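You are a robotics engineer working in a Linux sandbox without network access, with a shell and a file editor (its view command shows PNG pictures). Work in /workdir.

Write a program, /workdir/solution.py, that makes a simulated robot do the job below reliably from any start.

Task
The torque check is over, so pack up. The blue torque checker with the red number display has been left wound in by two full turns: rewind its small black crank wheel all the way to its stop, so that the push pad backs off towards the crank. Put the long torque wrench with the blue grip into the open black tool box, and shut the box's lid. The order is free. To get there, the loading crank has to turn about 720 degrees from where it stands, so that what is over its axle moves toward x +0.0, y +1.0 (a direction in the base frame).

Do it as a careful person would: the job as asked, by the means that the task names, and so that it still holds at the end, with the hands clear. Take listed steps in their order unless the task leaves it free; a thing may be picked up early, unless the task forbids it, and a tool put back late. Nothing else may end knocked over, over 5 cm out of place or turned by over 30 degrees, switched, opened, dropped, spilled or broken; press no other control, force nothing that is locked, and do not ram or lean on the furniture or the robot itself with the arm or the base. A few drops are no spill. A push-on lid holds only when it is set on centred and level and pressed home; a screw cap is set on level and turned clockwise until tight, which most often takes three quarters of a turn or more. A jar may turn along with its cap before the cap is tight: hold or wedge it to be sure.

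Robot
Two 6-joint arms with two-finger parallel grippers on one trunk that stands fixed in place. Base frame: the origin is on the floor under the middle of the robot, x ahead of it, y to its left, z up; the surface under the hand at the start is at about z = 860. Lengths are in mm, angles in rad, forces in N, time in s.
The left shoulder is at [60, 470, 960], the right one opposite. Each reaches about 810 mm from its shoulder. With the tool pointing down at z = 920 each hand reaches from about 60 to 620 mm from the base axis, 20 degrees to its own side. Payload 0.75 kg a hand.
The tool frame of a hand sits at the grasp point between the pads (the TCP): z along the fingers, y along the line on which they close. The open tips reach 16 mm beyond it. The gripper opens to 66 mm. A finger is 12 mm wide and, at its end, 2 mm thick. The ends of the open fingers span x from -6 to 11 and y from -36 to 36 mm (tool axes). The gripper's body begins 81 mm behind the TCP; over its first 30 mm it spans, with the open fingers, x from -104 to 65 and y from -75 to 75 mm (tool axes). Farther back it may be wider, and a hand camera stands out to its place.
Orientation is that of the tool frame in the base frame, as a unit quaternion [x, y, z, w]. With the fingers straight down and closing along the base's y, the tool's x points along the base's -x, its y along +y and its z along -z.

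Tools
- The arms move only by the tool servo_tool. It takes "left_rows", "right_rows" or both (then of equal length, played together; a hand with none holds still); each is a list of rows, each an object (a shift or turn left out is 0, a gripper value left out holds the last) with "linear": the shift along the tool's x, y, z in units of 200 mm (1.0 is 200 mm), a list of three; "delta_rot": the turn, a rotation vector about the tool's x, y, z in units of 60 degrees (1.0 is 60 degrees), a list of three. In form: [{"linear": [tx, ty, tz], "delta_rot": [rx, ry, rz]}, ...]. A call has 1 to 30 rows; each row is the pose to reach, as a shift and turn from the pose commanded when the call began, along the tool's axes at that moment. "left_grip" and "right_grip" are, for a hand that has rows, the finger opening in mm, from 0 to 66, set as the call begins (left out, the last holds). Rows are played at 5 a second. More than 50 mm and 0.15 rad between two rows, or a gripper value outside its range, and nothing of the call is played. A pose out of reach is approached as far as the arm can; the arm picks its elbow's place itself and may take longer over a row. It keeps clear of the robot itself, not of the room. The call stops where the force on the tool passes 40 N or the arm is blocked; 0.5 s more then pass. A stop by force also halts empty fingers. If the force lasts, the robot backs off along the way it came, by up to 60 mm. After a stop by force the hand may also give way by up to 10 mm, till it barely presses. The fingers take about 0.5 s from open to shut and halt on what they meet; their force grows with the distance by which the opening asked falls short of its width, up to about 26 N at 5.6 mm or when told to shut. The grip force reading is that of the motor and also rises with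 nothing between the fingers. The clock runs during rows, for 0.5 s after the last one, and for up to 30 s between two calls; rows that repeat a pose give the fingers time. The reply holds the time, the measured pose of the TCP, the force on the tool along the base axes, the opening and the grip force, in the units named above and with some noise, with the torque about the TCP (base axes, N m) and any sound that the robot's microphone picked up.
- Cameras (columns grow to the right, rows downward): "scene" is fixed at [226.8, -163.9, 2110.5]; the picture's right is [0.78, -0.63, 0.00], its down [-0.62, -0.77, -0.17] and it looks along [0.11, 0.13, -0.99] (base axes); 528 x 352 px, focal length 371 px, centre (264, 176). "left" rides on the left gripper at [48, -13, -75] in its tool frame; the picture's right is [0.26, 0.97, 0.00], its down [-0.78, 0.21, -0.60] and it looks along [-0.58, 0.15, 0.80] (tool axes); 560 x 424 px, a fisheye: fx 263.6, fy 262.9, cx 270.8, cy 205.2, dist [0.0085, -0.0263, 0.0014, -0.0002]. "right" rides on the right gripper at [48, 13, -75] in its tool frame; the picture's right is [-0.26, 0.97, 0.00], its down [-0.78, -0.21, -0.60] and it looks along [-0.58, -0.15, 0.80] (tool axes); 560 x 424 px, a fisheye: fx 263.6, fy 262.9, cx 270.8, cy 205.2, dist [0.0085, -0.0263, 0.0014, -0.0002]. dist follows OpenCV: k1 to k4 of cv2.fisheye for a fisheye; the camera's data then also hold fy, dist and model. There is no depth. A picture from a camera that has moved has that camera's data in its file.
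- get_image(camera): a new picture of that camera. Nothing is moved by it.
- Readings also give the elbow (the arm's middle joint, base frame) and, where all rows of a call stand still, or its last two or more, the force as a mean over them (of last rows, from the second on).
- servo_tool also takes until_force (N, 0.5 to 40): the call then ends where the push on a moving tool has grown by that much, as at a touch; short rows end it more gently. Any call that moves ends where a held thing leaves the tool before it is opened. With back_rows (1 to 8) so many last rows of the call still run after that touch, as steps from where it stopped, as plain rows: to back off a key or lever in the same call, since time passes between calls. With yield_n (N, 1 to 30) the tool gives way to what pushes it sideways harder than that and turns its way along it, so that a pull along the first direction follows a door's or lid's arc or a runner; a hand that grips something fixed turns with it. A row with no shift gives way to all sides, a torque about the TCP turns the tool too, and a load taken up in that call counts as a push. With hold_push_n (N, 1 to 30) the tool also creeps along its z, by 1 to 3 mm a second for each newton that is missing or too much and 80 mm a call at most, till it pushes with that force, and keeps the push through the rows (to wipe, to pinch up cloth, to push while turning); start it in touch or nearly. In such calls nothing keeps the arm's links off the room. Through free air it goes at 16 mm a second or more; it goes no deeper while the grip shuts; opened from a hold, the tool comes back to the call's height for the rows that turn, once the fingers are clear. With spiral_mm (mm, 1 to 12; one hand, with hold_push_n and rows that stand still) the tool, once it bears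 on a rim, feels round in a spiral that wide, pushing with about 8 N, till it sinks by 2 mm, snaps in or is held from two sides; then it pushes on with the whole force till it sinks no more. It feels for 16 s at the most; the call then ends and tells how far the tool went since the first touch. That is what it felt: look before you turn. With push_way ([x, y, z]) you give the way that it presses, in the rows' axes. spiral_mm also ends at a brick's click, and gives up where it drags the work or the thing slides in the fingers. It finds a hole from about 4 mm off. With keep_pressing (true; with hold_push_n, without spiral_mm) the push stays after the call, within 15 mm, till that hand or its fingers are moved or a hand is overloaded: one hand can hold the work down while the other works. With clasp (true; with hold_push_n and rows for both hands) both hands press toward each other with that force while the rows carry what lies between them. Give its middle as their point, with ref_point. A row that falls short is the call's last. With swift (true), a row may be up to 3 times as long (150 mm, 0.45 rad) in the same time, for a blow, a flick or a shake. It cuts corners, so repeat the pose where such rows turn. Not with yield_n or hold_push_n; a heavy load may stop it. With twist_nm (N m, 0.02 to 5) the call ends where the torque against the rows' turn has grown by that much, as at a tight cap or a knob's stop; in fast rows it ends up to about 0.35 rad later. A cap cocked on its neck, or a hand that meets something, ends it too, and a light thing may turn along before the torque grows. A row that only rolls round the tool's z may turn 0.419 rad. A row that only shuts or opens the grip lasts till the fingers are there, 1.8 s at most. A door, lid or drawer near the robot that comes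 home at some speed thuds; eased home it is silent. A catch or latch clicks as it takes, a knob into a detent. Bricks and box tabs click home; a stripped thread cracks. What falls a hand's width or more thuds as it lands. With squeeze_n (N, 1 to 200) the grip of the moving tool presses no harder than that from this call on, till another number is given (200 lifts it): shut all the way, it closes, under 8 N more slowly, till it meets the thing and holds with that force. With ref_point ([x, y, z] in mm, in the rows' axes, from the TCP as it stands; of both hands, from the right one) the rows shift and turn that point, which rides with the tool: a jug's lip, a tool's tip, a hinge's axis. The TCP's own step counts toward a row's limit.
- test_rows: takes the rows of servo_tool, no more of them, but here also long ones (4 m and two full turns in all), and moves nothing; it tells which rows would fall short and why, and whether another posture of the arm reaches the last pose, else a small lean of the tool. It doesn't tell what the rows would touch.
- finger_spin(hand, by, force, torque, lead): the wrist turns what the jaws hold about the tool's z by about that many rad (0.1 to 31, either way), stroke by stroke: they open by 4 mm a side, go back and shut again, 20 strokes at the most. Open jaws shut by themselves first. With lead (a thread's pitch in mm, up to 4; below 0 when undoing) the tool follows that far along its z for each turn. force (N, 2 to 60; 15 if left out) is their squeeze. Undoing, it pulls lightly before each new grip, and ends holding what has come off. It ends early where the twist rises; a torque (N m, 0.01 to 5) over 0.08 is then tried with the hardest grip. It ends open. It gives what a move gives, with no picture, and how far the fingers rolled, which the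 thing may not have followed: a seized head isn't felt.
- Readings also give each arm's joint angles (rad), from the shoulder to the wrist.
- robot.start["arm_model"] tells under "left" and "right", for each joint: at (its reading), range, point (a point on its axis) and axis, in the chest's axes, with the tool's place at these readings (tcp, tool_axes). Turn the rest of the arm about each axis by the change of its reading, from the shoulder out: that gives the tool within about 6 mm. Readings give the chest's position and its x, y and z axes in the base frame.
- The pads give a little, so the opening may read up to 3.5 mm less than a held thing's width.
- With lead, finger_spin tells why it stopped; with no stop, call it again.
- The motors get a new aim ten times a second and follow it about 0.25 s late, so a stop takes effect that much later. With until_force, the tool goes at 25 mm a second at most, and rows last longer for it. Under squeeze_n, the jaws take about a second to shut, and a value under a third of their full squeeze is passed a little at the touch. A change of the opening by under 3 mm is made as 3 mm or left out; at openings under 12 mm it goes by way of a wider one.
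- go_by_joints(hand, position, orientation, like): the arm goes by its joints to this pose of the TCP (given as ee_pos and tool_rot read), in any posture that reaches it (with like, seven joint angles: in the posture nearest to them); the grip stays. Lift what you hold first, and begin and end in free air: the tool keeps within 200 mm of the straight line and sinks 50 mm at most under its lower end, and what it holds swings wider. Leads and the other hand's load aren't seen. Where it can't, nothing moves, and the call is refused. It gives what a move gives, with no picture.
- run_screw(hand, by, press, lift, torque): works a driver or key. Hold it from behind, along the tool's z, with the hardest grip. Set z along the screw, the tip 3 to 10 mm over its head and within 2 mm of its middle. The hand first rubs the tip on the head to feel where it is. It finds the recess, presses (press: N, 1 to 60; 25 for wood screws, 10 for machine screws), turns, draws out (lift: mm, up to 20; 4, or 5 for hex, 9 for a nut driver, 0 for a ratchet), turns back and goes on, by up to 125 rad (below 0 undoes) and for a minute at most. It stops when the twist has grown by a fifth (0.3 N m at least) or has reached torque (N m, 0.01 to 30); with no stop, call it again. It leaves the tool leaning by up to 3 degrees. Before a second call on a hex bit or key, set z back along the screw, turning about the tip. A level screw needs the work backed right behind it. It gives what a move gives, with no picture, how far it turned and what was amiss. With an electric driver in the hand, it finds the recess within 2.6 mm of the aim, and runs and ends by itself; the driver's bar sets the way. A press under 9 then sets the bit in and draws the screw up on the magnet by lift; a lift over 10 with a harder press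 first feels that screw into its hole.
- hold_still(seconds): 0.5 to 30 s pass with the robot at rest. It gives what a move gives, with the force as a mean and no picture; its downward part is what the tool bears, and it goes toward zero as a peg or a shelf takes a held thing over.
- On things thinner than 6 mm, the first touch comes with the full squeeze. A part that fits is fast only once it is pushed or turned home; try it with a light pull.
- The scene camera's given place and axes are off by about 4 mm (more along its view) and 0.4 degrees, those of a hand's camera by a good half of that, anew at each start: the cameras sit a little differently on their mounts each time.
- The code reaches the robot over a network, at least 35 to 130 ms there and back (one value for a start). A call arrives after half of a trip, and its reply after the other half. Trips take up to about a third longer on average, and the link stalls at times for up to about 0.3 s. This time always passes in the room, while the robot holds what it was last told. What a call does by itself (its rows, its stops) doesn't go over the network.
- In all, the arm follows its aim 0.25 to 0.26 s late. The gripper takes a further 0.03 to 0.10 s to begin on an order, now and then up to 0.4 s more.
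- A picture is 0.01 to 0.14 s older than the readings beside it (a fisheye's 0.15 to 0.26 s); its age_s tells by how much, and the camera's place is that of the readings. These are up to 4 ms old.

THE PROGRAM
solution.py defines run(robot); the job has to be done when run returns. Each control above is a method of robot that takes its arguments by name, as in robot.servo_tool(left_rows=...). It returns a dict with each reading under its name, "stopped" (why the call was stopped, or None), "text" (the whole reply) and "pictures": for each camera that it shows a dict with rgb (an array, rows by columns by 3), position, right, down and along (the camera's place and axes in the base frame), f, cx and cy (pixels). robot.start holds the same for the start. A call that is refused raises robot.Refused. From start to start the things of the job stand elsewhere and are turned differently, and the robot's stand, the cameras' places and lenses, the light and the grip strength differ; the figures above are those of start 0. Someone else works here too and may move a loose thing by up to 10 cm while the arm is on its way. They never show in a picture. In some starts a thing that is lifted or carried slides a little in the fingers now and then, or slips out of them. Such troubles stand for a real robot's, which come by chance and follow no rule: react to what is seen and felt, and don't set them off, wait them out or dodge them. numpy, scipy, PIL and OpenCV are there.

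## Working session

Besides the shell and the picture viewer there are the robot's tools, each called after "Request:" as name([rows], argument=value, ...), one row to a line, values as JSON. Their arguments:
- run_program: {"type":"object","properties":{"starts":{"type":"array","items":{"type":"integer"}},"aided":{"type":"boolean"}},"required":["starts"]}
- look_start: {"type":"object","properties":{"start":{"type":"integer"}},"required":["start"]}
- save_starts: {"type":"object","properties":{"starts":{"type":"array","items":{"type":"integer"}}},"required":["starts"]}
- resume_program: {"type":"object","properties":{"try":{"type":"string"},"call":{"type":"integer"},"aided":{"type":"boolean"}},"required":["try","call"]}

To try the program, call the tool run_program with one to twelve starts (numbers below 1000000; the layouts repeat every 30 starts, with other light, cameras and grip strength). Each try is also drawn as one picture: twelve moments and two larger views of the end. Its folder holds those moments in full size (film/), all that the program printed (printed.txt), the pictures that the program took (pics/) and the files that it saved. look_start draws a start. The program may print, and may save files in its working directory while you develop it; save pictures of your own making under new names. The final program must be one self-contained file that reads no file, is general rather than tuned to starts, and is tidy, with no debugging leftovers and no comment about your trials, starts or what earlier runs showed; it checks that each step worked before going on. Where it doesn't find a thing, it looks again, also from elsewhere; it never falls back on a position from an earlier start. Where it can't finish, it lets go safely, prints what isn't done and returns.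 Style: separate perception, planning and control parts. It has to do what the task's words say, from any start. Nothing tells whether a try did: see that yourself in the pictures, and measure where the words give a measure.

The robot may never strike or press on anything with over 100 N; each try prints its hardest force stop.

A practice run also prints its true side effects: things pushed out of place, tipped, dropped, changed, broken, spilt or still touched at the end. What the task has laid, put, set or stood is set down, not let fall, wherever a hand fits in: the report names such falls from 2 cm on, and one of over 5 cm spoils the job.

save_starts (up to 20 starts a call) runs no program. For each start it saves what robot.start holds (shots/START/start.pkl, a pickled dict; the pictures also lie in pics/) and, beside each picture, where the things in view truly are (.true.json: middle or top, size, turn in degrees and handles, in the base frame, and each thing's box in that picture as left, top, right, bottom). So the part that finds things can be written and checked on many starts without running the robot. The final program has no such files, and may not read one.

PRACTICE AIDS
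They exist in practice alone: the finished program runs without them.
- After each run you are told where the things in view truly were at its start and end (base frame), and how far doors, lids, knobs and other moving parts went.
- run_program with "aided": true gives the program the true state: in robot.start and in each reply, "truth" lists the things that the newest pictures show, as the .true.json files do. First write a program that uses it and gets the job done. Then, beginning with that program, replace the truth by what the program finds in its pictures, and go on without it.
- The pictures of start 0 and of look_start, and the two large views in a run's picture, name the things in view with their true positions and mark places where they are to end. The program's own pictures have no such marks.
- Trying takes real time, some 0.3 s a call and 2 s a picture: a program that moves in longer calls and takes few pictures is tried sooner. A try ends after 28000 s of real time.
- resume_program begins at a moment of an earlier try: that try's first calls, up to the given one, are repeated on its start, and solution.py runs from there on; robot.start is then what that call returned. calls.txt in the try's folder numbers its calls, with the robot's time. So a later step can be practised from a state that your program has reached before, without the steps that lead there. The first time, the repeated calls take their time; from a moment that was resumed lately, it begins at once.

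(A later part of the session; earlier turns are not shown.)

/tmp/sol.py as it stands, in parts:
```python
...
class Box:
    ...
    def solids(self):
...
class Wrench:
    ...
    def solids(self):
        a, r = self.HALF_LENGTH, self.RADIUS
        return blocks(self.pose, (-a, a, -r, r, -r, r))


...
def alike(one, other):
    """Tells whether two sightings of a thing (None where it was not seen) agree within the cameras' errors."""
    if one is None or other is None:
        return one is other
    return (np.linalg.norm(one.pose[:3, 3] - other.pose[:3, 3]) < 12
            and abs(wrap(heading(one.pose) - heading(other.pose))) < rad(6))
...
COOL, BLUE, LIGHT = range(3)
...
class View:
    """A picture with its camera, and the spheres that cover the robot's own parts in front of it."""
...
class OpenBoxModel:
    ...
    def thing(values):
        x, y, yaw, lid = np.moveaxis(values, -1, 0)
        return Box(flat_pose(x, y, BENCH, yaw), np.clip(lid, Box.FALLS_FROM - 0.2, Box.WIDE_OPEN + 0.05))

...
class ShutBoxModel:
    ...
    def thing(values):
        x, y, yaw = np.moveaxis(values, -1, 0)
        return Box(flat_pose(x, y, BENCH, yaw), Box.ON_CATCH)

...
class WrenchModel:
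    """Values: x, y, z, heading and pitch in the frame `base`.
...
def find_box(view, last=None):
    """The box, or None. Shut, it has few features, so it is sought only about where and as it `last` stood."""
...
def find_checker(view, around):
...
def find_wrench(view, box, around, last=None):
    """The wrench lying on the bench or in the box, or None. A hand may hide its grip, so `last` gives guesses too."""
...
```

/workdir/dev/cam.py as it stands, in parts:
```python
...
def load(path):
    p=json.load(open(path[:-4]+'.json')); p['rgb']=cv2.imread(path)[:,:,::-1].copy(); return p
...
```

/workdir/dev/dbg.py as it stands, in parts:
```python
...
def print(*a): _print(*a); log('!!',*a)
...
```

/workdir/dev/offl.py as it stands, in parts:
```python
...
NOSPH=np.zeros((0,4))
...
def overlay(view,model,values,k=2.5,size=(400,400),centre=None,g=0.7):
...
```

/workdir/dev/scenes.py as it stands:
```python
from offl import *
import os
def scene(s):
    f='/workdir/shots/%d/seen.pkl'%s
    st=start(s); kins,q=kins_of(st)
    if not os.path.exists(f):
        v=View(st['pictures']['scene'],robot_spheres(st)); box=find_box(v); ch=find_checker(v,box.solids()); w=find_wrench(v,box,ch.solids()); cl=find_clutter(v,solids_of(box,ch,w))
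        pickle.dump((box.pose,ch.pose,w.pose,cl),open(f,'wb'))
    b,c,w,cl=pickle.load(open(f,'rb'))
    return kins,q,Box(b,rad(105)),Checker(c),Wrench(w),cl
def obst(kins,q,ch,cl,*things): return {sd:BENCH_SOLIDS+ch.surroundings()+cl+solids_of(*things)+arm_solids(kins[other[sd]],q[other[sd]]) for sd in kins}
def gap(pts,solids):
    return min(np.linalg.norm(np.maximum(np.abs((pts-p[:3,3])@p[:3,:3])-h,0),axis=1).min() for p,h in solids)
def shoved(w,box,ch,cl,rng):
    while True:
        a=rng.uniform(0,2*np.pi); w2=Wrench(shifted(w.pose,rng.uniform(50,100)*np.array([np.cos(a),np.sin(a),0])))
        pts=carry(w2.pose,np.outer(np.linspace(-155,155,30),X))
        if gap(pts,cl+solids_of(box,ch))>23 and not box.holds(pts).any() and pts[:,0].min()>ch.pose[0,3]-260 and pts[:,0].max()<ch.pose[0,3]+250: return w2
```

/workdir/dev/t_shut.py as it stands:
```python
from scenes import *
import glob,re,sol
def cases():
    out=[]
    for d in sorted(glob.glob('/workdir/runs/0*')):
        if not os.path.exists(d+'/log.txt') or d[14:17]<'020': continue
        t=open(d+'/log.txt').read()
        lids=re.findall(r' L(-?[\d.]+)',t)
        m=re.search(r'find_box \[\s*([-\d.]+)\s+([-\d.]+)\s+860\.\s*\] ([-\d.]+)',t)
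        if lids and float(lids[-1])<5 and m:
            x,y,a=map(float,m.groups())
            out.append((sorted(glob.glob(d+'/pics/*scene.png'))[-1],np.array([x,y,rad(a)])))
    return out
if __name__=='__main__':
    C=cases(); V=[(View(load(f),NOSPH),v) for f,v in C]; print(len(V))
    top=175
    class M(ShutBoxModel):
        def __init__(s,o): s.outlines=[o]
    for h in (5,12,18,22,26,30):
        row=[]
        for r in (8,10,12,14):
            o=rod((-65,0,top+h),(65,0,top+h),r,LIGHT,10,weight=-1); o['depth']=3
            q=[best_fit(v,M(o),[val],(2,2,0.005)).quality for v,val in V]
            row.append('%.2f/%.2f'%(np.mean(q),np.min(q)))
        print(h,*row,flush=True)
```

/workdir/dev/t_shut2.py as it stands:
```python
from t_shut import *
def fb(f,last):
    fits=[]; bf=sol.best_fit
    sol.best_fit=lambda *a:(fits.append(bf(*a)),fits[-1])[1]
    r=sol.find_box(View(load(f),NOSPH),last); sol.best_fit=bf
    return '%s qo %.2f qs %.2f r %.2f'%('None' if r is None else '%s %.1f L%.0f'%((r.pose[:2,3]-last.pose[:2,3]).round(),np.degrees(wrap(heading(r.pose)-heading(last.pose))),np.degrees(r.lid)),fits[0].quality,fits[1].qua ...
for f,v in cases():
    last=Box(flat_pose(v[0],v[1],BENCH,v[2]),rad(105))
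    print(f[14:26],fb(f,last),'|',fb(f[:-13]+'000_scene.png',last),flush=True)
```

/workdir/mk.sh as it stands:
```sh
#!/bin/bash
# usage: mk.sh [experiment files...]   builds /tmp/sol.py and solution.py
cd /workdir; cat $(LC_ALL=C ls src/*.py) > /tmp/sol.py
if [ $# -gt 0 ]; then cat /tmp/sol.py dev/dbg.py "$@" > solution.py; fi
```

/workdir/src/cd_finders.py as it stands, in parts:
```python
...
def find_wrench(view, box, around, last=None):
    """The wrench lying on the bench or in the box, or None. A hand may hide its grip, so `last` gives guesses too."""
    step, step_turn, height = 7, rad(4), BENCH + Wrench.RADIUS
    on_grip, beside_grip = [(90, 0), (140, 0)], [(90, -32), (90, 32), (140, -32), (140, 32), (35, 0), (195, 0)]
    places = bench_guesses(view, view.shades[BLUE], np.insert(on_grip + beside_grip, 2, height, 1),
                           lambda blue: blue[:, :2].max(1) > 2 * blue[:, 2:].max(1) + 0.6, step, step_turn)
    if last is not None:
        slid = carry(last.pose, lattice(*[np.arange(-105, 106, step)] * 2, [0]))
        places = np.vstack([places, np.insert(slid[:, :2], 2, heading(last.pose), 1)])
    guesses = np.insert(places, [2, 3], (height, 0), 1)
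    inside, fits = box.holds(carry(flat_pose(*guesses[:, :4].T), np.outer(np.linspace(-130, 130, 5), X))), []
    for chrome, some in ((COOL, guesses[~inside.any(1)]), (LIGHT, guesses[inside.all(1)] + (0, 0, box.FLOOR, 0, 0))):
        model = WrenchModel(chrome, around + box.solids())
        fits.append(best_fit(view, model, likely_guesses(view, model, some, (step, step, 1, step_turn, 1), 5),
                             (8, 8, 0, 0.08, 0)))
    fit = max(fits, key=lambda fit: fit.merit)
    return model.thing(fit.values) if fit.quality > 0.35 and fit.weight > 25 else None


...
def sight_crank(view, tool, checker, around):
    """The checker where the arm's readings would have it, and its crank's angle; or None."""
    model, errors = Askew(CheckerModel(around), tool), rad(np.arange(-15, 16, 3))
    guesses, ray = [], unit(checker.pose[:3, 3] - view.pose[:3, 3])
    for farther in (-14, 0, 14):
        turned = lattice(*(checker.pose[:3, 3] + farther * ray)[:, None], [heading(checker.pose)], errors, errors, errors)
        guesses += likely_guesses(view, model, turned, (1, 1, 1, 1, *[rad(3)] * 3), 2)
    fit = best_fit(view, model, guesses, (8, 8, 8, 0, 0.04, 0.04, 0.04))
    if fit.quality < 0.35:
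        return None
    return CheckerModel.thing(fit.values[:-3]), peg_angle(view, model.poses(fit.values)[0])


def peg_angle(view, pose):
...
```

View /workdir/v/a.png

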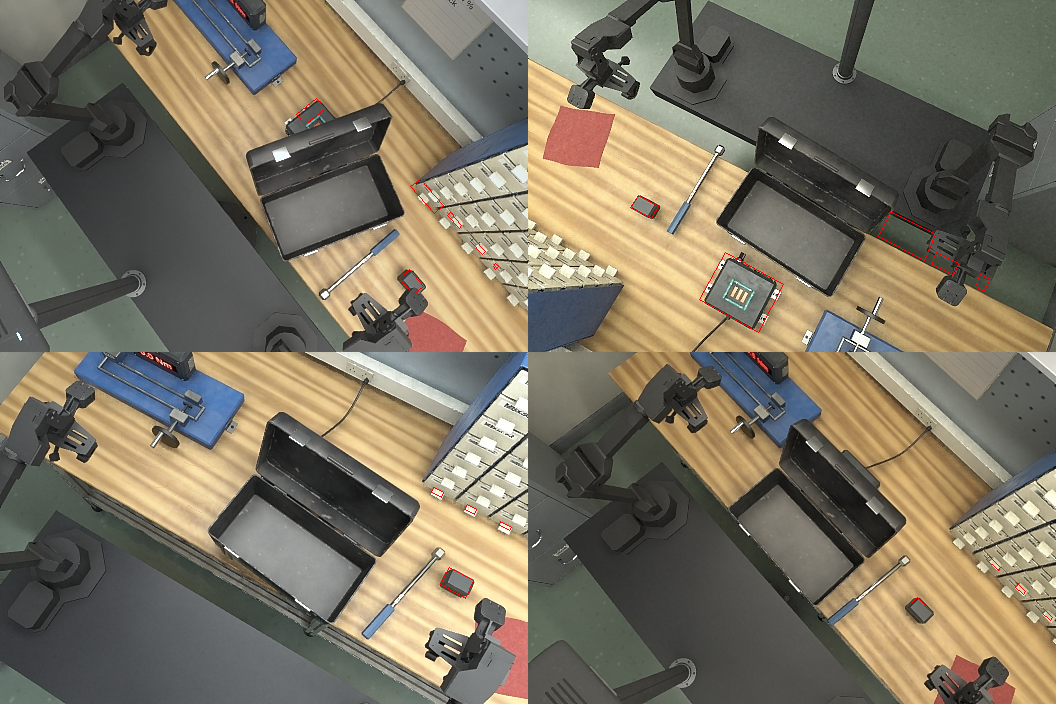

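```bash
cd /workdir/dev; python t_shut2.py | awk '{print $1, $(NF-19),$(NF-18),$(NF-17),$(NF-16),$(NF-15),$(NF-14),$(NF-13),$(NF-12),$(NF-11),$(NF-10),$NF}' | cut -c1-100 > /tmp/a.txt & python t_reg.py '03[23]*' sol > /tmp/b.txt; wait; cat /tmp/a.txt /tmp/b.txt
```

```text
020_start39/ -2.] -0.4 L2 qo 0.27 qs 0.52 r 1.89 | 0.47
020_start45/ -1.] 0.1 L2 qo 0.26 qs 0.55 r 2.11 | 0.33
020_start47/ -0.] 0.0 L2 qo 0.30 qs 0.46 r 1.51 | 0.39
020_start7/p 1.] 0.1 L2 qo 0.20 qs 0.55 r 2.76 | 0.34
031_start15/ 2.] 0.0 L2 qo 0.35 qs 0.58 r 1.63 | 0.52
031_start18/ -1.] -0.1 L2 qo 0.28 qs 0.48 r 1.70 | 0.31
031_start5/p -0.1 L2 qo 0.33 qs 0.48 r 1.47 | [ 0.62
031_start6/p -0.0 L2 qo 0.21 qs 0.47 r 2.21 | [ 0.40
031_start8/p -2.] 0.1 L2 qo 0.25 qs 0.54 r 2.17 | 0.62
031_start9/p -0.] -0.1 L2 qo 0.26 qs 0.54 r 2.10 | 0.49
032_start30/ -3.] 0.0 L2 qo 0.29 qs 0.50 r 1.76 | 0.57
032_start31/ -0.] 0.0 L2 qo 0.29 qs 0.58 r 1.99 | 0.54
032_start32/ -0.2 L2 qo 0.29 qs 0.45 r 1.54 | [ 0.44
032_start33/ -1.] 0.1 L2 qo 0.26 qs 0.55 r 2.16 | 0.57
032_start34/ 0.] 0.5 L2 qo 0.28 qs 0.42 r 1.53 | 0.48
032_start40/ -0.] 0.1 L2 qo 0.31 qs 0.57 r 1.84 | 0.39
032_start41/ -2.] 0.9 L2 qo 0.37 qs 0.42 r 1.14 | 0.49
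032_start42/ 0.1 L2 qo 0.20 qs 0.50 r 2.46 | [ 0.30
033_start43/ 2.] -0.0 L2 qo 0.17 qs 0.52 r 3.15 | 0.33
033_start44/ 0.2 L2 qo 0.17 qs 0.53 r 3.05 | [ 0.33
033_start46/ 0.1 L2 qo 0.26 qs 0.49 r 1.90 | [ 0.52
033_start49/ -0.] 0.1 L2 qo 0.19 qs 0.52 r 2.70 | 0.40
033_start64/ 0.] -0.0 L2 qo 0.26 qs 0.50 r 1.95 | 0.47
033_start71/ 0.] 0.1 L2 qo 0.15 qs 0.35 r 2.35 | 0.48
033_start79/ 1.] 0.2 L2 qo 0.19 qs 0.56 r 2.99 | 0.35
032_start30/pics/087 | 877.0 | [-9.  8.] 1 q[0.22 0.74] 1.2 1.4s
032_start31/pics/012 | 873.0 | [-8.  6.] 1 q[0.6 0. ] 1.4 1.2s
032_start31/pics/113 | 877.0 | [-6.  8.] -0 q[0.19 0.78] 1.4 1.4s
032_start32/pics/008 | 871.0 | [-4. -5.] 2 q[0.49 0.05] 1.4 1.5s
032_start32/pics/098 | 877.0 | [-5. -7.] -0 q[0.53 0.78] 1.5 1.6s
032_start33/pics/115 | 877.0 | [-9.  4.] 1 q[0.31 0.79] 1.4 1.5s
032_start34/pics/104 | 877.0 | [ -6. -12.] -0 q[0.27 0.77] 1.5 1.4s
032_start40/pics/008 | 873.0 | [-5. -1.] -0 q[0.64 0.  ] 1.7 1.3s
032_start40/pics/112 | 877.0 | [-2. -1.] 0 q[0.25 0.66] 1.6 1.4s
032_start41/pics/097 | 877.0 | [4. 6.] -0 q[0.25 0.7 ] 1.1 1.6s
032_start42/pics/095 | 877.0 | [ 3. -6.] -0 q[0.18 0.78] 1.6 1.4s
033_start37/pics/008 | 873.0 | [8. 5.] -1 q[0.59 0.2 ] 1.4 1.4s
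033_start43/pics/118 | 877.0 | [-5.  7.] 1 q[0.29 0.76] 1.4 1.6s
033_start44/pics/091 | 877.0 | [-10.   8.] -0 q[0.26 0.8 ] 1.3 1.6s
033_start46/pics/008 | 873.0 | [18.  7.] -0 q[0.56 0.19] 1.4 1.5s
033_start46/pics/111 | 877.0 | [14. 10.] 0 q[0.19 0.75] 1.4 1.4s
033_start49/pics/010 | 873.0 | [-5. 18.] -1 q[0.53 0.14] 1.3 1.2s
033_start49/pics/079 | 873.0 | [-4. 17.] -2 q[0.53 0.15] 1.2 1.4s
033_start49/pics/088 | 873.0 | [-5. 20.] 0 q[0.57 0.15] 1.2 1.2s
033_start49/pics/176 | 877.0 | [-2. 15.] -0 q[0.27 0.77] 1.2 1.5s
033_start64/pics/107 | 877.0 | [-6. -7.] -0 q[0.23 0.77] 1.5 1.4s
033_start71/pics/099 | 877.0 | [ 1. -3.] 0 q[0.36 0.79] 1.1 1.6s
033_start79/pics/092 | 877.0 | [ 4. -3.] 0 q[0.29 0.8 ] 1.3 1.5s
```

```bash
cd /workdir; grep -h "find_wrench \[.* 877" runs/03[123]*/log.txt | awk '{print $(NF-3),$(NF-2),$(NF-1),$NF}' | tr '\n' ';'; cat > dev/t_41.py <<'E'
from scenes import *
import sol
v=View(load('/workdir/runs/032_start32/pics/098_scene.png'),NOSPH); box=find_box(v); ch=find_checker(v,box.solids())
fits=[]; bf=sol.best_fit
sol.best_fit=lambda *a:(fits.append(bf(*a)),fits[-1])[1]
find_wrench(v,box,[]); find_wrench(v,box,ch.solids()); print(); print(*fits,sep='\n')
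cv2.imwrite('/workdir/v/a.png',np.hstack([overlay(v,WrenchModel(COOL),f.values,k=3,size=(420,420)) for f in fits[::2]]))
E
cd dev; python t_41.py
```

```text
w1 q0.80 w82 q0.72;w14 q0.19 w82 q0.74;w15 q0.44 w82 q0.74;w9 q0.34 w82 q0.74;w34 q0.34 w82 q0.72;w82 q0.28 w80 q0.80;w16 q0.19 w82 q0.74;w2 q0.55 w82 q0.78;w26 q0.22 w82 q0.74;w60 q0.36 w82 q0.79;w82 q0.26 w82 q0.76;w82 q0.25 w82 q0.67;w4 q0.69 w82 q0.63;w0 q0.00 w82 q0.77;w2 q0.38 w82 q0.71;w6 q0.34 w82 q0.80;w12 q0.42 w82 q0.71;w5 q0.27 w82 q0.76;w82 q0.22 w82 q0.76;w27 q0.46 w82 q0.77;w0 q0.00 w82 q0.80;
Fit(values=array([561.78, 612.81, 873.  ,   4.81,   0.  ]), weight=np.float64(39.0), quality=np.float64(0.5344590407151443))
Fit(values=array([397.7 ,  86.46, 877.  ,   1.49,   0.  ]), weight=np.float64(82.0), quality=np.float64(0.779375169335342))
Fit(values=array([655.55, 138.14, 873.  ,   4.78,   0.  ]), weight=np.float64(78.0), quality=np.float64(0.24762620681371444))
Fit(values=array([397.7 ,  86.46, 877.  ,   1.49,   0.  ]), weight=np.float64(82.0), quality=np.float64(0.779375169335342))
```

View /workdir/v/a.png

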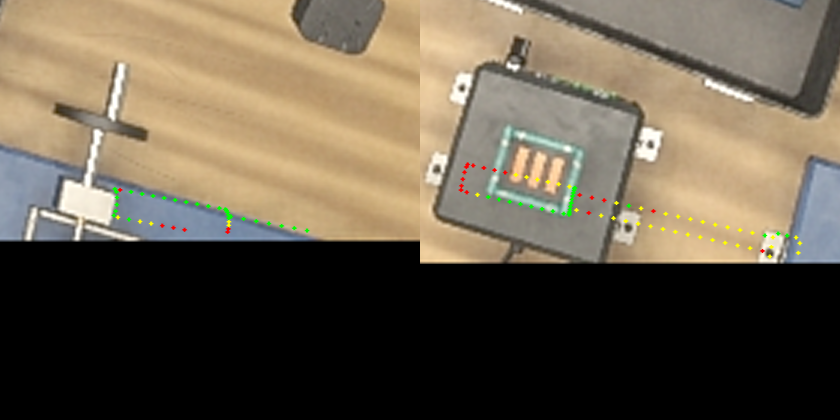

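```bash
cd /workdir; python - <<'E'
def sub(p,a,b):
    s=open(p).read(); assert s.count(a)==1,(p,a,s.count(a)); open(p,'w').write(s.replace(a,b))
sub('src/cd_finders.py','''    return model.thing(fit.values) if fit.quality > 0.35 and fit.weight > 25 else None
''','''    if fit.quality < 0.35:
        return None
    wrench = model.thing(fit.values)
    return wrench if fit.merit > (6 if alike(last, wrench) else 15) else None
''')
E
./mk.sh dev/none.py; cat dev/t_rand.py
```

```text
from scenes import *
for s in map(int,sys.argv[1:]):
    kins,q,box,ch,w,cl=scene(s); rng=np.random.default_rng(s); sol=obst(kins,q,ch,cl,box,ch); out=[]
    for k in range(9):
        w2=shoved(w,box,ch,cl,rng) if k else w
        r,side,g=plan_pick(kins,w2,box,sol)
        if side is None: out.append('NONE'); continue
        c=clearance(kins[side],kins[side].joints(rising((w2.pose@g)[None],(0,40,110))[0]),hand_spheres(PICK_OPENING,False),sol[side]).min()
        out.append('%.0f/%.0f%s r%.0f'%(r,c,side[0],abs(np.degrees(np.arctan2(g[1,2],-g[2,2])))))
    print(s,' | '.join(out),flush=True)
```

Request:
run_program(starts=[37,44,41,94,104,131,122,96], aided=true)

```text
start 37: the program ran to its end; ended at 477 s after 238 calls; force stops 0; side effects: none; picture: runs/036_start37/film.png
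truly, at the start (base frame, mm): loading crank middle [508.0, 420.0, 919.0], turned to 720.0 degrees (shut 0.0, open 1080.0); torque wrench middle [465.0, -382.0, 873.0], turned 166.0 degrees; tool box middle [395.0, -60.0, 921.0], turned -97.0 degrees; tool box lid middle [568.0, -81.0, 1077.0], turned to 105.0 degrees (shut 0.0, open 105.0); tool battery middle [550.0, -490.0, 892.0], turned -90.0 degrees; torque checker push pad middle [624.0, 420.0, 919.0], slid to -0.0 (shut 0.0, open 26.0); red rag middle [453.0, -701.0, 861.0], its own corners [[324.0, -638.0, 861.0], [386.0, -825.0, 862.0], [575.0, -763.0, 861.0], [513.0, -576.0, 861.0]], 100% lying open
truly, at the end (base frame, mm): loading crank middle [508.0, 420.0, 919.0], turned to -0.0 degrees (shut 0.0, open 1080.0); tool box middle [395.0, -60.0, 922.0], turned -97.0 degrees; tool box lid middle [394.0, -60.0, 1027.0], turned to -0.0 degrees (shut 0.0, open 105.0); torque checker screw nut middle [568.0, 420.0, 919.0], slid to -0.0 (shut -1.0, open 37.0); tool battery middle [550.0, -490.0, 892.0], turned -90.0 degrees; torque checker push pad middle [600.0, 420.0, 919.0], slid to -0.0 (shut 0.0, open 26.0); red rag middle [453.0, -701.0, 861.0], its own corners [[324.0, -638.0, 861.0], [386.0, -825.0, 862.0], [575.0, -763.0, 861.0], [513.0, -576.0, 861.0]], 100% lying open
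truly, parts that move: loading crank turns from 0 (shut) to 1080 (open) degrees: 720 at the start, -0 to 720 on the way, -0 at the end; tool box lid turns from 0 (shut) to 105 (open) degrees: 105 at the start, -0 to 105 on the way, -0 at the end; torque checker push pad slides from 0 (shut) to 26 (open) mm: -0 at the start, -0 to -0 on the way, -0 at the end; thirty millimetre black bolt drawer slides from 0 (shut) to 126 (open) mm: 0 at the start, 0 to 0 on the way, 0 at the end; thirty-five millimetre black bolt drawer slides from 0 (shut) to 126 (open) mm: 0 at the start, 0 to 0 on the way, 0 at the end; twelve millimetre black bolt drawer slides from 0 (shut) to 126 (open) mm: 0 at the start, 0 to 0 on the way, 0 at the end; sixteen millimetre black bolt drawer slides from 0 (shut) to 126 (open) mm: 0 at the start, 0 to 0 on the way, 0 at the end; twelve millimetre brass bolt drawer slides from 0 (shut) to 126 (open) mm: 0 at the start, 0 to 0 on the way, 0 at the end
All done.

start 44: the program ran to its end; ended at 462 s after 237 calls; force stops 0; side effects: none; picture: runs/036_start44/film.png
truly, at the start (base frame, mm): loading crank middle [508.0, 320.0, 919.0], turned to 720.0 degrees (shut 0.0, open 1080.0); torque wrench middle [461.0, -389.0, 873.0], turned 171.0 degrees; tool box middle [363.0, -80.0, 921.0], turned -90.0 degrees; tool box lid middle [538.0, -80.0, 1077.0], turned to 105.0 degrees (shut 0.0, open 105.0); tool battery middle [498.0, -500.0, 892.0], turned -90.0 degrees; torque checker push pad middle [624.0, 320.0, 919.0], slid to -0.0 (shut 0.0, open 26.0)
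truly, at the end (base frame, mm): loading crank middle [508.0, 320.0, 919.0], turned to 0.0 degrees (shut 0.0, open 1080.0); torque wrench middle [353.0, -72.0, 877.0], turned -93.0 degrees; tool box middle [363.0, -80.0, 922.0], turned -90.0 degrees; tool box lid middle [362.0, -80.0, 1027.0], turned to -0.0 degrees (shut 0.0, open 105.0); tool battery middle [498.0, -500.0, 892.0], turned -90.0 degrees; torque checker screw nut middle [569.0, 320.0, 919.0], slid to 0.0 (shut -1.0, open 37.0); torque checker push pad middle [600.0, 320.0, 919.0], slid to -0.0 (shut 0.0, open 26.0)
truly, parts that move: loading crank turns from 0 (shut) to 1080 (open) degrees: 720 at the start, -0 to 720 on the way, 0 at the end; tool box lid turns from 0 (shut) to 105 (open) degrees: 105 at the start, -0 to 105 on the way, -0 at the end; torque checker push pad slides from 0 (shut) to 26 (open) mm: -0 at the start, -0 to -0 on the way, -0 at the end; thirty millimetre black bolt drawer slides from 0 (shut) to 126 (open) mm: 0 at the start, 0 to 0 on the way, 0 at the end; twelve millimetre black bolt drawer slides from 0 (shut) to 126 (open) mm: 0 at the start, 0 to 0 on the way, 0 at the end; twelve millimetre brass bolt drawer slides from 0 (shut) to 126 (open) mm: 0 at the start, 0 to 0 on the way, 0 at the end; thirty millimetre stainless bolt drawer slides from 0 (shut) to 126 (open) mm: 0 at the start, 0 to 0 on the way, 0 at the end; thirty-five millimetre black bolt drawer slides from 0 (shut) to 126 (open) mm: 0 at the start, 0 to 0 on the way, 0 at the end
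All done.

start 41: the program ran to its end; ended at 427 s after 221 calls; force stops 1, the hardest at 43 N; side effects: none; picture: runs/036_start41/film.png
truly, at the start (base frame, mm): loading crank middle [458.0, 420.0, 919.0], turned to 720.0 degrees (shut 0.0, open 1080.0); torque wrench middle [399.0, -293.0, 873.0], turned 100.0 degrees; tool box middle [319.0, 112.0, 921.0], turned 89.0 degrees; tool box lid middle [144.0, 114.0, 1077.0], turned to 105.0 degrees (shut 0.0, open 105.0); torque checker push pad middle [574.0, 420.0, 919.0], slid to -0.0 (shut 0.0, open 26.0); tool battery middle [500.0, -308.0, 892.0], turned -90.0 degrees; red rag middle [403.0, -701.0, 861.0], its own corners [[274.0, -638.0, 861.0], [336.0, -825.0, 862.0], [525.0, -763.0, 861.0], [463.0, -576.0, 861.0]], 100% lying open
truly, at the end (base frame, mm): loading crank middle [458.0, 420.0, 919.0], turned to -0.0 degrees (shut 0.0, open 1080.0); tool box middle [319.0, 112.0, 922.0], turned 89.0 degrees; tool box lid middle [320.0, 112.0, 1027.0], turned to -0.0 degrees (shut 0.0, open 105.0); torque checker screw nut middle [518.0, 420.0, 919.0], slid to -0.0 (shut -1.0, open 37.0); torque checker push pad middle [550.0, 420.0, 919.0], slid to -0.0 (shut 0.0, open 26.0); tool battery middle [500.0, -308.0, 892.0], turned -90.0 degrees; red rag middle [403.0, -701.0, 861.0], its own corners [[274.0, -638.0, 861.0], [336.0, -825.0, 862.0], [525.0, -763.0, 861.0], [463.0, -576.0, 861.0]], 100% lying open
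truly, parts that move: loading crank turns from 0 (shut) to 1080 (open) degrees: 720 at the start, -0 to 720 on the way, -0 at the end; tool box lid turns from 0 (shut) to 105 (open) degrees: 105 at the start, -0 to 105 on the way, -0 at the end; torque checker push pad slides from 0 (shut) to 26 (open) mm: -0 at the start, -0 to -0 on the way, -0 at the end; battery charger power switch turns from 0 (shut) to 90 (open) degrees: 0 at the start, 0 to 0 on the way, 0 at the end; thirty millimetre black bolt drawer slides from 0 (shut) to 126 (open) mm: 0 at the start, 0 to 0 on the way, 0 at the end; twelve millimetre black bolt drawer slides from 0 (shut) to 126 (open) mm: 0 at the start, 0 to 0 on the way, 0 at the end; twelve millimetre brass bolt drawer slides from 0 (shut) to 126 (open) mm: 0 at the start, 0 to 0 on the way, 0 at the end; thirty millimetre stainless bolt drawer slides from 0 (shut) to 126 (open) mm: 0 at the start, 0 to 0 on the way, 0 at the end
All done.

start 94: the program ran to its end; ended at 512 s after 259 calls; force stops 0; side effects: none; picture: runs/036_start94/film.png
truly, at the start (base frame, mm): loading crank middle [558.0, 270.0, 919.0], turned to 720.0 degrees (shut 0.0, open 1080.0); torque wrench middle [472.0, -353.0, 873.0], turned 179.0 degrees; tool box middle [440.0, 9.0, 921.0], turned 91.0 degrees; tool box lid middle [265.0, 6.0, 1077.0], turned to 105.0 degrees (shut 0.0, open 105.0); tool battery middle [600.0, -476.0, 892.0], turned -90.0 degrees
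truly, at the end (base frame, mm): loading crank middle [558.0, 270.0, 919.0], turned to 0.0 degrees (shut 0.0, open 1080.0); torque wrench middle [430.0, 1.0, 877.0], turned -89.0 degrees; tool box middle [440.0, 9.0, 922.0], turned 91.0 degrees; tool box lid middle [441.0, 9.0, 1027.0], turned to -0.0 degrees (shut 0.0, open 105.0); tool battery middle [600.0, -476.0, 892.0], turned -90.0 degrees
truly, parts that move: loading crank turns from 0 (shut) to 1080 (open) degrees: 720 at the start, -0 to 720.3 on the way, 0 at the end; tool box lid turns from 0 (shut) to 105 (open) degrees: 105 at the start, -0 to 105 on the way, -0 at the end; battery charger power switch turns from 0 (shut) to 90 (open) degrees: 0 at the start, 0 to 0 on the way, 0 at the end; twelve millimetre brass bolt drawer slides from 0 (shut) to 126 (open) mm: 0 at the start, 0 to 0 on the way, 0 at the end; torque checker push pad slides from 0 (shut) to 26 (open) mm: -0 at the start, -0 to -0 on the way, -0 at the end; torque checker screw nut slides from -1 (shut) to 37 (open) mm: 8.3 at the start, -0 to 8.4 on the way, 0 at the end
Trouble: the wrench is not where it was
All done.

start 104: the program ran to its end; ended at 487 s after 244 calls; force stops 0; side effects: none; picture: runs/036_start104/film.png
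truly, at the start (base frame, mm): loading crank middle [508.0, 320.0, 919.0], turned to 720.0 degrees (shut 0.0, open 1080.0); torque wrench middle [461.0, -389.0, 873.0], turned 171.0 degrees; tool box middle [363.0, -80.0, 921.0], turned -90.0 degrees; tool box lid middle [538.0, -80.0, 1077.0], turned to 105.0 degrees (shut 0.0, open 105.0); tool battery middle [498.0, -500.0, 892.0], turned -90.0 degrees; torque checker push pad middle [624.0, 320.0, 919.0], slid to -0.0 (shut 0.0, open 26.0)
truly, at the end (base frame, mm): loading crank middle [508.0, 320.0, 919.0], turned to 0.0 degrees (shut 0.0, open 1080.0); torque wrench middle [365.0, -74.0, 877.0], turned -94.0 degrees; tool box middle [363.0, -80.0, 922.0], turned -90.0 degrees; tool box lid middle [362.0, -80.0, 1027.0], turned to -0.0 degrees (shut 0.0, open 105.0); tool battery middle [498.0, -500.0, 892.0], turned -90.0 degrees; torque checker screw nut middle [569.0, 320.0, 919.0], slid to 0.0 (shut -1.0, open 37.0); torque checker push pad middle [600.0, 320.0, 919.0], slid to -0.0 (shut 0.0, open 26.0)
truly, parts that move: loading crank turns from 0 (shut) to 1080 (open) degrees: 720 at the start, -0 to 720 on the way, 0 at the end; tool box lid turns from 0 (shut) to 105 (open) degrees: 105 at the start, -0 to 105 on the way, -0 at the end; torque checker push pad slides from 0 (shut) to 26 (open) mm: -0 at the start, -0 to -0 on the way, -0 at the end; thirty millimetre black bolt drawer slides from 0 (shut) to 126 (open) mm: 0 at the start, 0 to 0 on the way, 0 at the end; twelve millimetre black bolt drawer slides from 0 (shut) to 126 (open) mm: 0 at the start, 0 to 0 on the way, 0 at the end; twelve millimetre brass bolt drawer slides from 0 (shut) to 126 (open) mm: 0 at the start, 0 to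 0 on the way, 0 at the end; thirty millimetre stainless bolt drawer slides from 0 (shut) to 126 (open) mm: 0 at the start, 0 to 0 on the way, 0 at the end; thirty-five millimetre black bolt drawer slides from 0 (shut) to 126 (open) mm: 0 at the start, 0 to 0 on the way, 0 at the end
Trouble: the wrench is not where it was
All done.

start 131: the program ran to its end; ended at 479 s after 241 calls; force stops 0; side effects: none; picture: runs/036_start131/film.png
truly, at the start (base frame, mm): loading crank middle [458.0, 420.0, 919.0], turned to 720.0 degrees (shut 0.0, open 1080.0); torque wrench middle [399.0, -293.0, 873.0], turned 100.0 degrees; tool box middle [319.0, 112.0, 921.0], turned 89.0 degrees; tool box lid middle [144.0, 114.0, 1077.0], turned to 105.0 degrees (shut 0.0, open 105.0); torque checker push pad middle [574.0, 420.0, 919.0], slid to -0.0 (shut 0.0, open 26.0); tool battery middle [500.0, -308.0, 892.0], turned -90.0 degrees; red rag middle [403.0, -701.0, 861.0], its own corners [[274.0, -638.0, 861.0], [336.0, -825.0, 862.0], [525.0, -763.0, 861.0], [463.0, -576.0, 861.0]], 100% lying open
truly, at the end (base frame, mm): loading crank middle [458.0, 420.0, 919.0], turned to -0.0 degrees (shut 0.0, open 1080.0); tool box middle [319.0, 112.0, 922.0], turned 89.0 degrees; tool box lid middle [320.0, 112.0, 1027.0], turned to -0.0 degrees (shut 0.0, open 105.0); torque checker screw nut middle [518.0, 420.0, 919.0], slid to -0.0 (shut -1.0, open 37.0); torque checker push pad middle [550.0, 420.0, 919.0], slid to -0.0 (shut 0.0, open 26.0); tool battery middle [500.0, -308.0, 892.0], turned -90.0 degrees; red rag middle [403.0, -701.0, 861.0], its own corners [[274.0, -638.0, 861.0], [336.0, -825.0, 862.0], [525.0, -763.0, 861.0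], [463.0, -576.0, 861.0]], 100% lying open
truly, parts that move: loading crank turns from 0 (shut) to 1080 (open) degrees: 720 at the start, -0 to 720 on the way, -0 at the end; tool box lid turns from 0 (shut) to 105 (open) degrees: 105 at the start, -0 to 105 on the way, -0 at the end; torque checker push pad slides from 0 (shut) to 26 (open) mm: -0 at the start, -0 to -0 on the way, -0 at the end; battery charger power switch turns from 0 (shut) to 90 (open) degrees: 0 at the start, 0 to 0 on the way, 0 at the end; thirty millimetre black bolt drawer slides from 0 (shut) to 126 (open) mm: 0 at the start, 0 to 0 on the way, 0 at the end; twelve millimetre black bolt drawer slides from 0 (shut) to 126 (open) mm: 0 at the start, 0 to 0 on the way, 0 at the end; twelve millimetre brass bolt drawer slides from 0 (shut) to 126 (open) mm: 0 at the start, 0 to 0 on the way, 0 at the end; thirty millimetre stainless bolt drawer slides from 0 (shut) to 126 (open) mm: 0 at the start, 0 to 0 on the way, 0 at the end
All done.

start 122: the program ran to its end; ended at 481 s after 238 calls; force stops 0; side effects: none; picture: runs/036_start122/film.png
truly, at the start (base frame, mm): loading crank middle [508.0, 420.0, 919.0], turned to 720.0 degrees (shut 0.0, open 1080.0); torque wrench middle [420.0, -245.0, 871.0], turned 0.0 degrees; tool box middle [406.0, 97.0, 921.0], turned 85.0 degrees; tool box lid middle [232.0, 111.0, 1077.0], turned to 105.0 degrees (shut 0.0, open 105.0); tool battery middle [550.0, -347.0, 892.0], turned -90.0 degrees; torque checker push pad middle [624.0, 420.0, 919.0], slid to -0.0 (shut 0.0, open 26.0); red rag middle [453.0, -701.0, 861.0], its own corners [[324.0, -638.0, 861.0], [386.0, -825.0, 862.0], [575.0, -763.0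, 861.0], [513.0, -576.0, 861.0]], 100% lying open
truly, at the end (base frame, mm): loading crank middle [508.0, 420.0, 919.0], turned to -0.0 degrees (shut 0.0, open 1080.0); tool box middle [406.0, 97.0, 922.0], turned 85.0 degrees; tool box lid middle [407.0, 97.0, 1027.0], turned to -0.0 degrees (shut 0.0, open 105.0); torque checker screw nut middle [568.0, 420.0, 919.0], slid to -0.0 (shut -1.0, open 37.0); torque checker push pad middle [600.0, 420.0, 919.0], slid to -0.0 (shut 0.0, open 26.0); tool battery middle [550.0, -347.0, 892.0], turned -90.0 degrees; red rag middle [453.0, -701.0, 861.0], its own corners [[324.0, -638.0, 861.0], [386.0, -825.0, 862.0], [575.0, -763.0, 861.0], [513.0, -576.0, 861.0]], 100% lying open
truly, parts that move: loading crank turns from 0 (shut) to 1080 (open) degrees: 720 at the start, -0 to 720 on the way, -0 at the end; tool box lid turns from 0 (shut) to 105 (open) degrees: 105 at the start, -0 to 105 on the way, -0 at the end; torque checker push pad slides from 0 (shut) to 26 (open) mm: -0 at the start, -0 to -0 on the way, -0 at the end; battery charger power switch turns from 0 (shut) to 90 (open) degrees: 0 at the start, 0 to 0 on the way, 0 at the end; thirty millimetre black bolt drawer slides from 0 (shut) to 126 (open) mm: 0 at the start, 0 to 0 on the way, 0 at the end; twelve millimetre black bolt drawer slides from 0 (shut) to 126 (open) mm: 0 at the start, 0 to 0 on the way, 0 at the end; twelve millimetre brass bolt drawer slides from 0 (shut) to 126 (open) mm: 0 at the start, 0 to 0 on the way, 0 at the end; sixteen millimetre brass bolt drawer slides from 0 (shut) to 126 (open) mm: 0 at the start, 0 to 0 on the way, 0 at the end
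All done.

start 96: the program ran to its end; ended at 787 s after 447 calls; force stops 0; side effects: none; picture: runs/036_start96/film.png
truly, at the start (base frame, mm): loading crank middle [508.0, 420.0, 919.0], turned to 720.0 degrees (shut 0.0, open 1080.0); torque wrench middle [480.0, -184.0, 873.0], turned -176.0 degrees; tool box middle [404.0, 151.0, 921.0], turned -101.0 degrees; tool box lid middle [575.0, 118.0, 1077.0], turned to 105.0 degrees (shut 0.0, open 105.0); torque checker push pad middle [624.0, 420.0, 919.0], slid to -0.0 (shut 0.0, open 26.0); red rag middle [453.0, -701.0, 861.0], its own corners [[324.0, -638.0, 861.0], [386.0, -825.0, 862.0], [575.0, -763.0, 861.0], [513.0, -576.0, 861.0]], 100% lying open; tool battery middle [550.0, -281.0, 892.0], turned -90.0 degrees
truly, at the end (base frame, mm): loading crank middle [508.0, 420.0, 919.0], turned to 0.0 degrees (shut 0.0, open 1080.0); tool box middle [404.0, 151.0, 922.0], turned -101.0 degrees; tool box lid middle [403.0, 151.0, 1027.0], turned to -0.0 degrees (shut 0.0, open 105.0); torque checker screw nut middle [569.0, 420.0, 919.0], slid to 0.0 (shut -1.0, open 37.0); torque checker push pad middle [600.0, 420.0, 919.0], slid to -0.0 (shut 0.0, open 26.0); red rag middle [453.0, -701.0, 861.0], its own corners [[324.0, -638.0, 861.0], [386.0, -825.0, 862.0], [575.0, -763.0, 861.0], [513.0, -576.0, 861.0]], 100% lying open; tool battery middle [550.0, -281.0, 892.0], turned -90.0 degrees
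truly, parts that move: loading crank turns from 0 (shut) to 1080 (open) degrees: 720 at the start, -0 to 720 on the way, 0 at the end; tool box lid turns from 0 (shut) to 105 (open) degrees: 105 at the start, -0 to 105 on the way, -0 at the end; torque checker push pad slides from 0 (shut) to 26 (open) mm: -0 at the start, -0 to -0 on the way, -0 at the end; thirty millimetre black bolt drawer slides from 0 (shut) to 126 (open) mm: 0 at the start, 0 to 0 on the way, 0 at the end; twelve millimetre black bolt drawer slides from 0 (shut) to 126 (open) mm: 0 at the start, 0 to 0 on the way, 0 at the end; twelve millimetre brass bolt drawer slides from 0 (shut) to 126 (open) mm: 0 at the start, 0 to 0 on the way, 0 at the end; thirty millimetre stainless bolt drawer slides from 0 (shut) to 126 (open) mm: 0 at the start, 0 to 0 on the way, 0 at the end; battery charger power switch turns from 0 (shut) to 90 (open) degrees: 0 at the start, 0 to 0 on the way, 0 at the end
Trouble: the wrench is not where it was
Trouble: the wrench's shaft is not in the fingers
Trouble: the right arm was stopped: stopped in row 5 (right hand): the held thing left the tool; the commanded pose is now the measured one
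Trouble: the right arm was stopped: stopped in row 10 (right hand): the held thing left the tool; the commanded pose is now the measured one
Trouble: the wrench is not where it was
All done.
```

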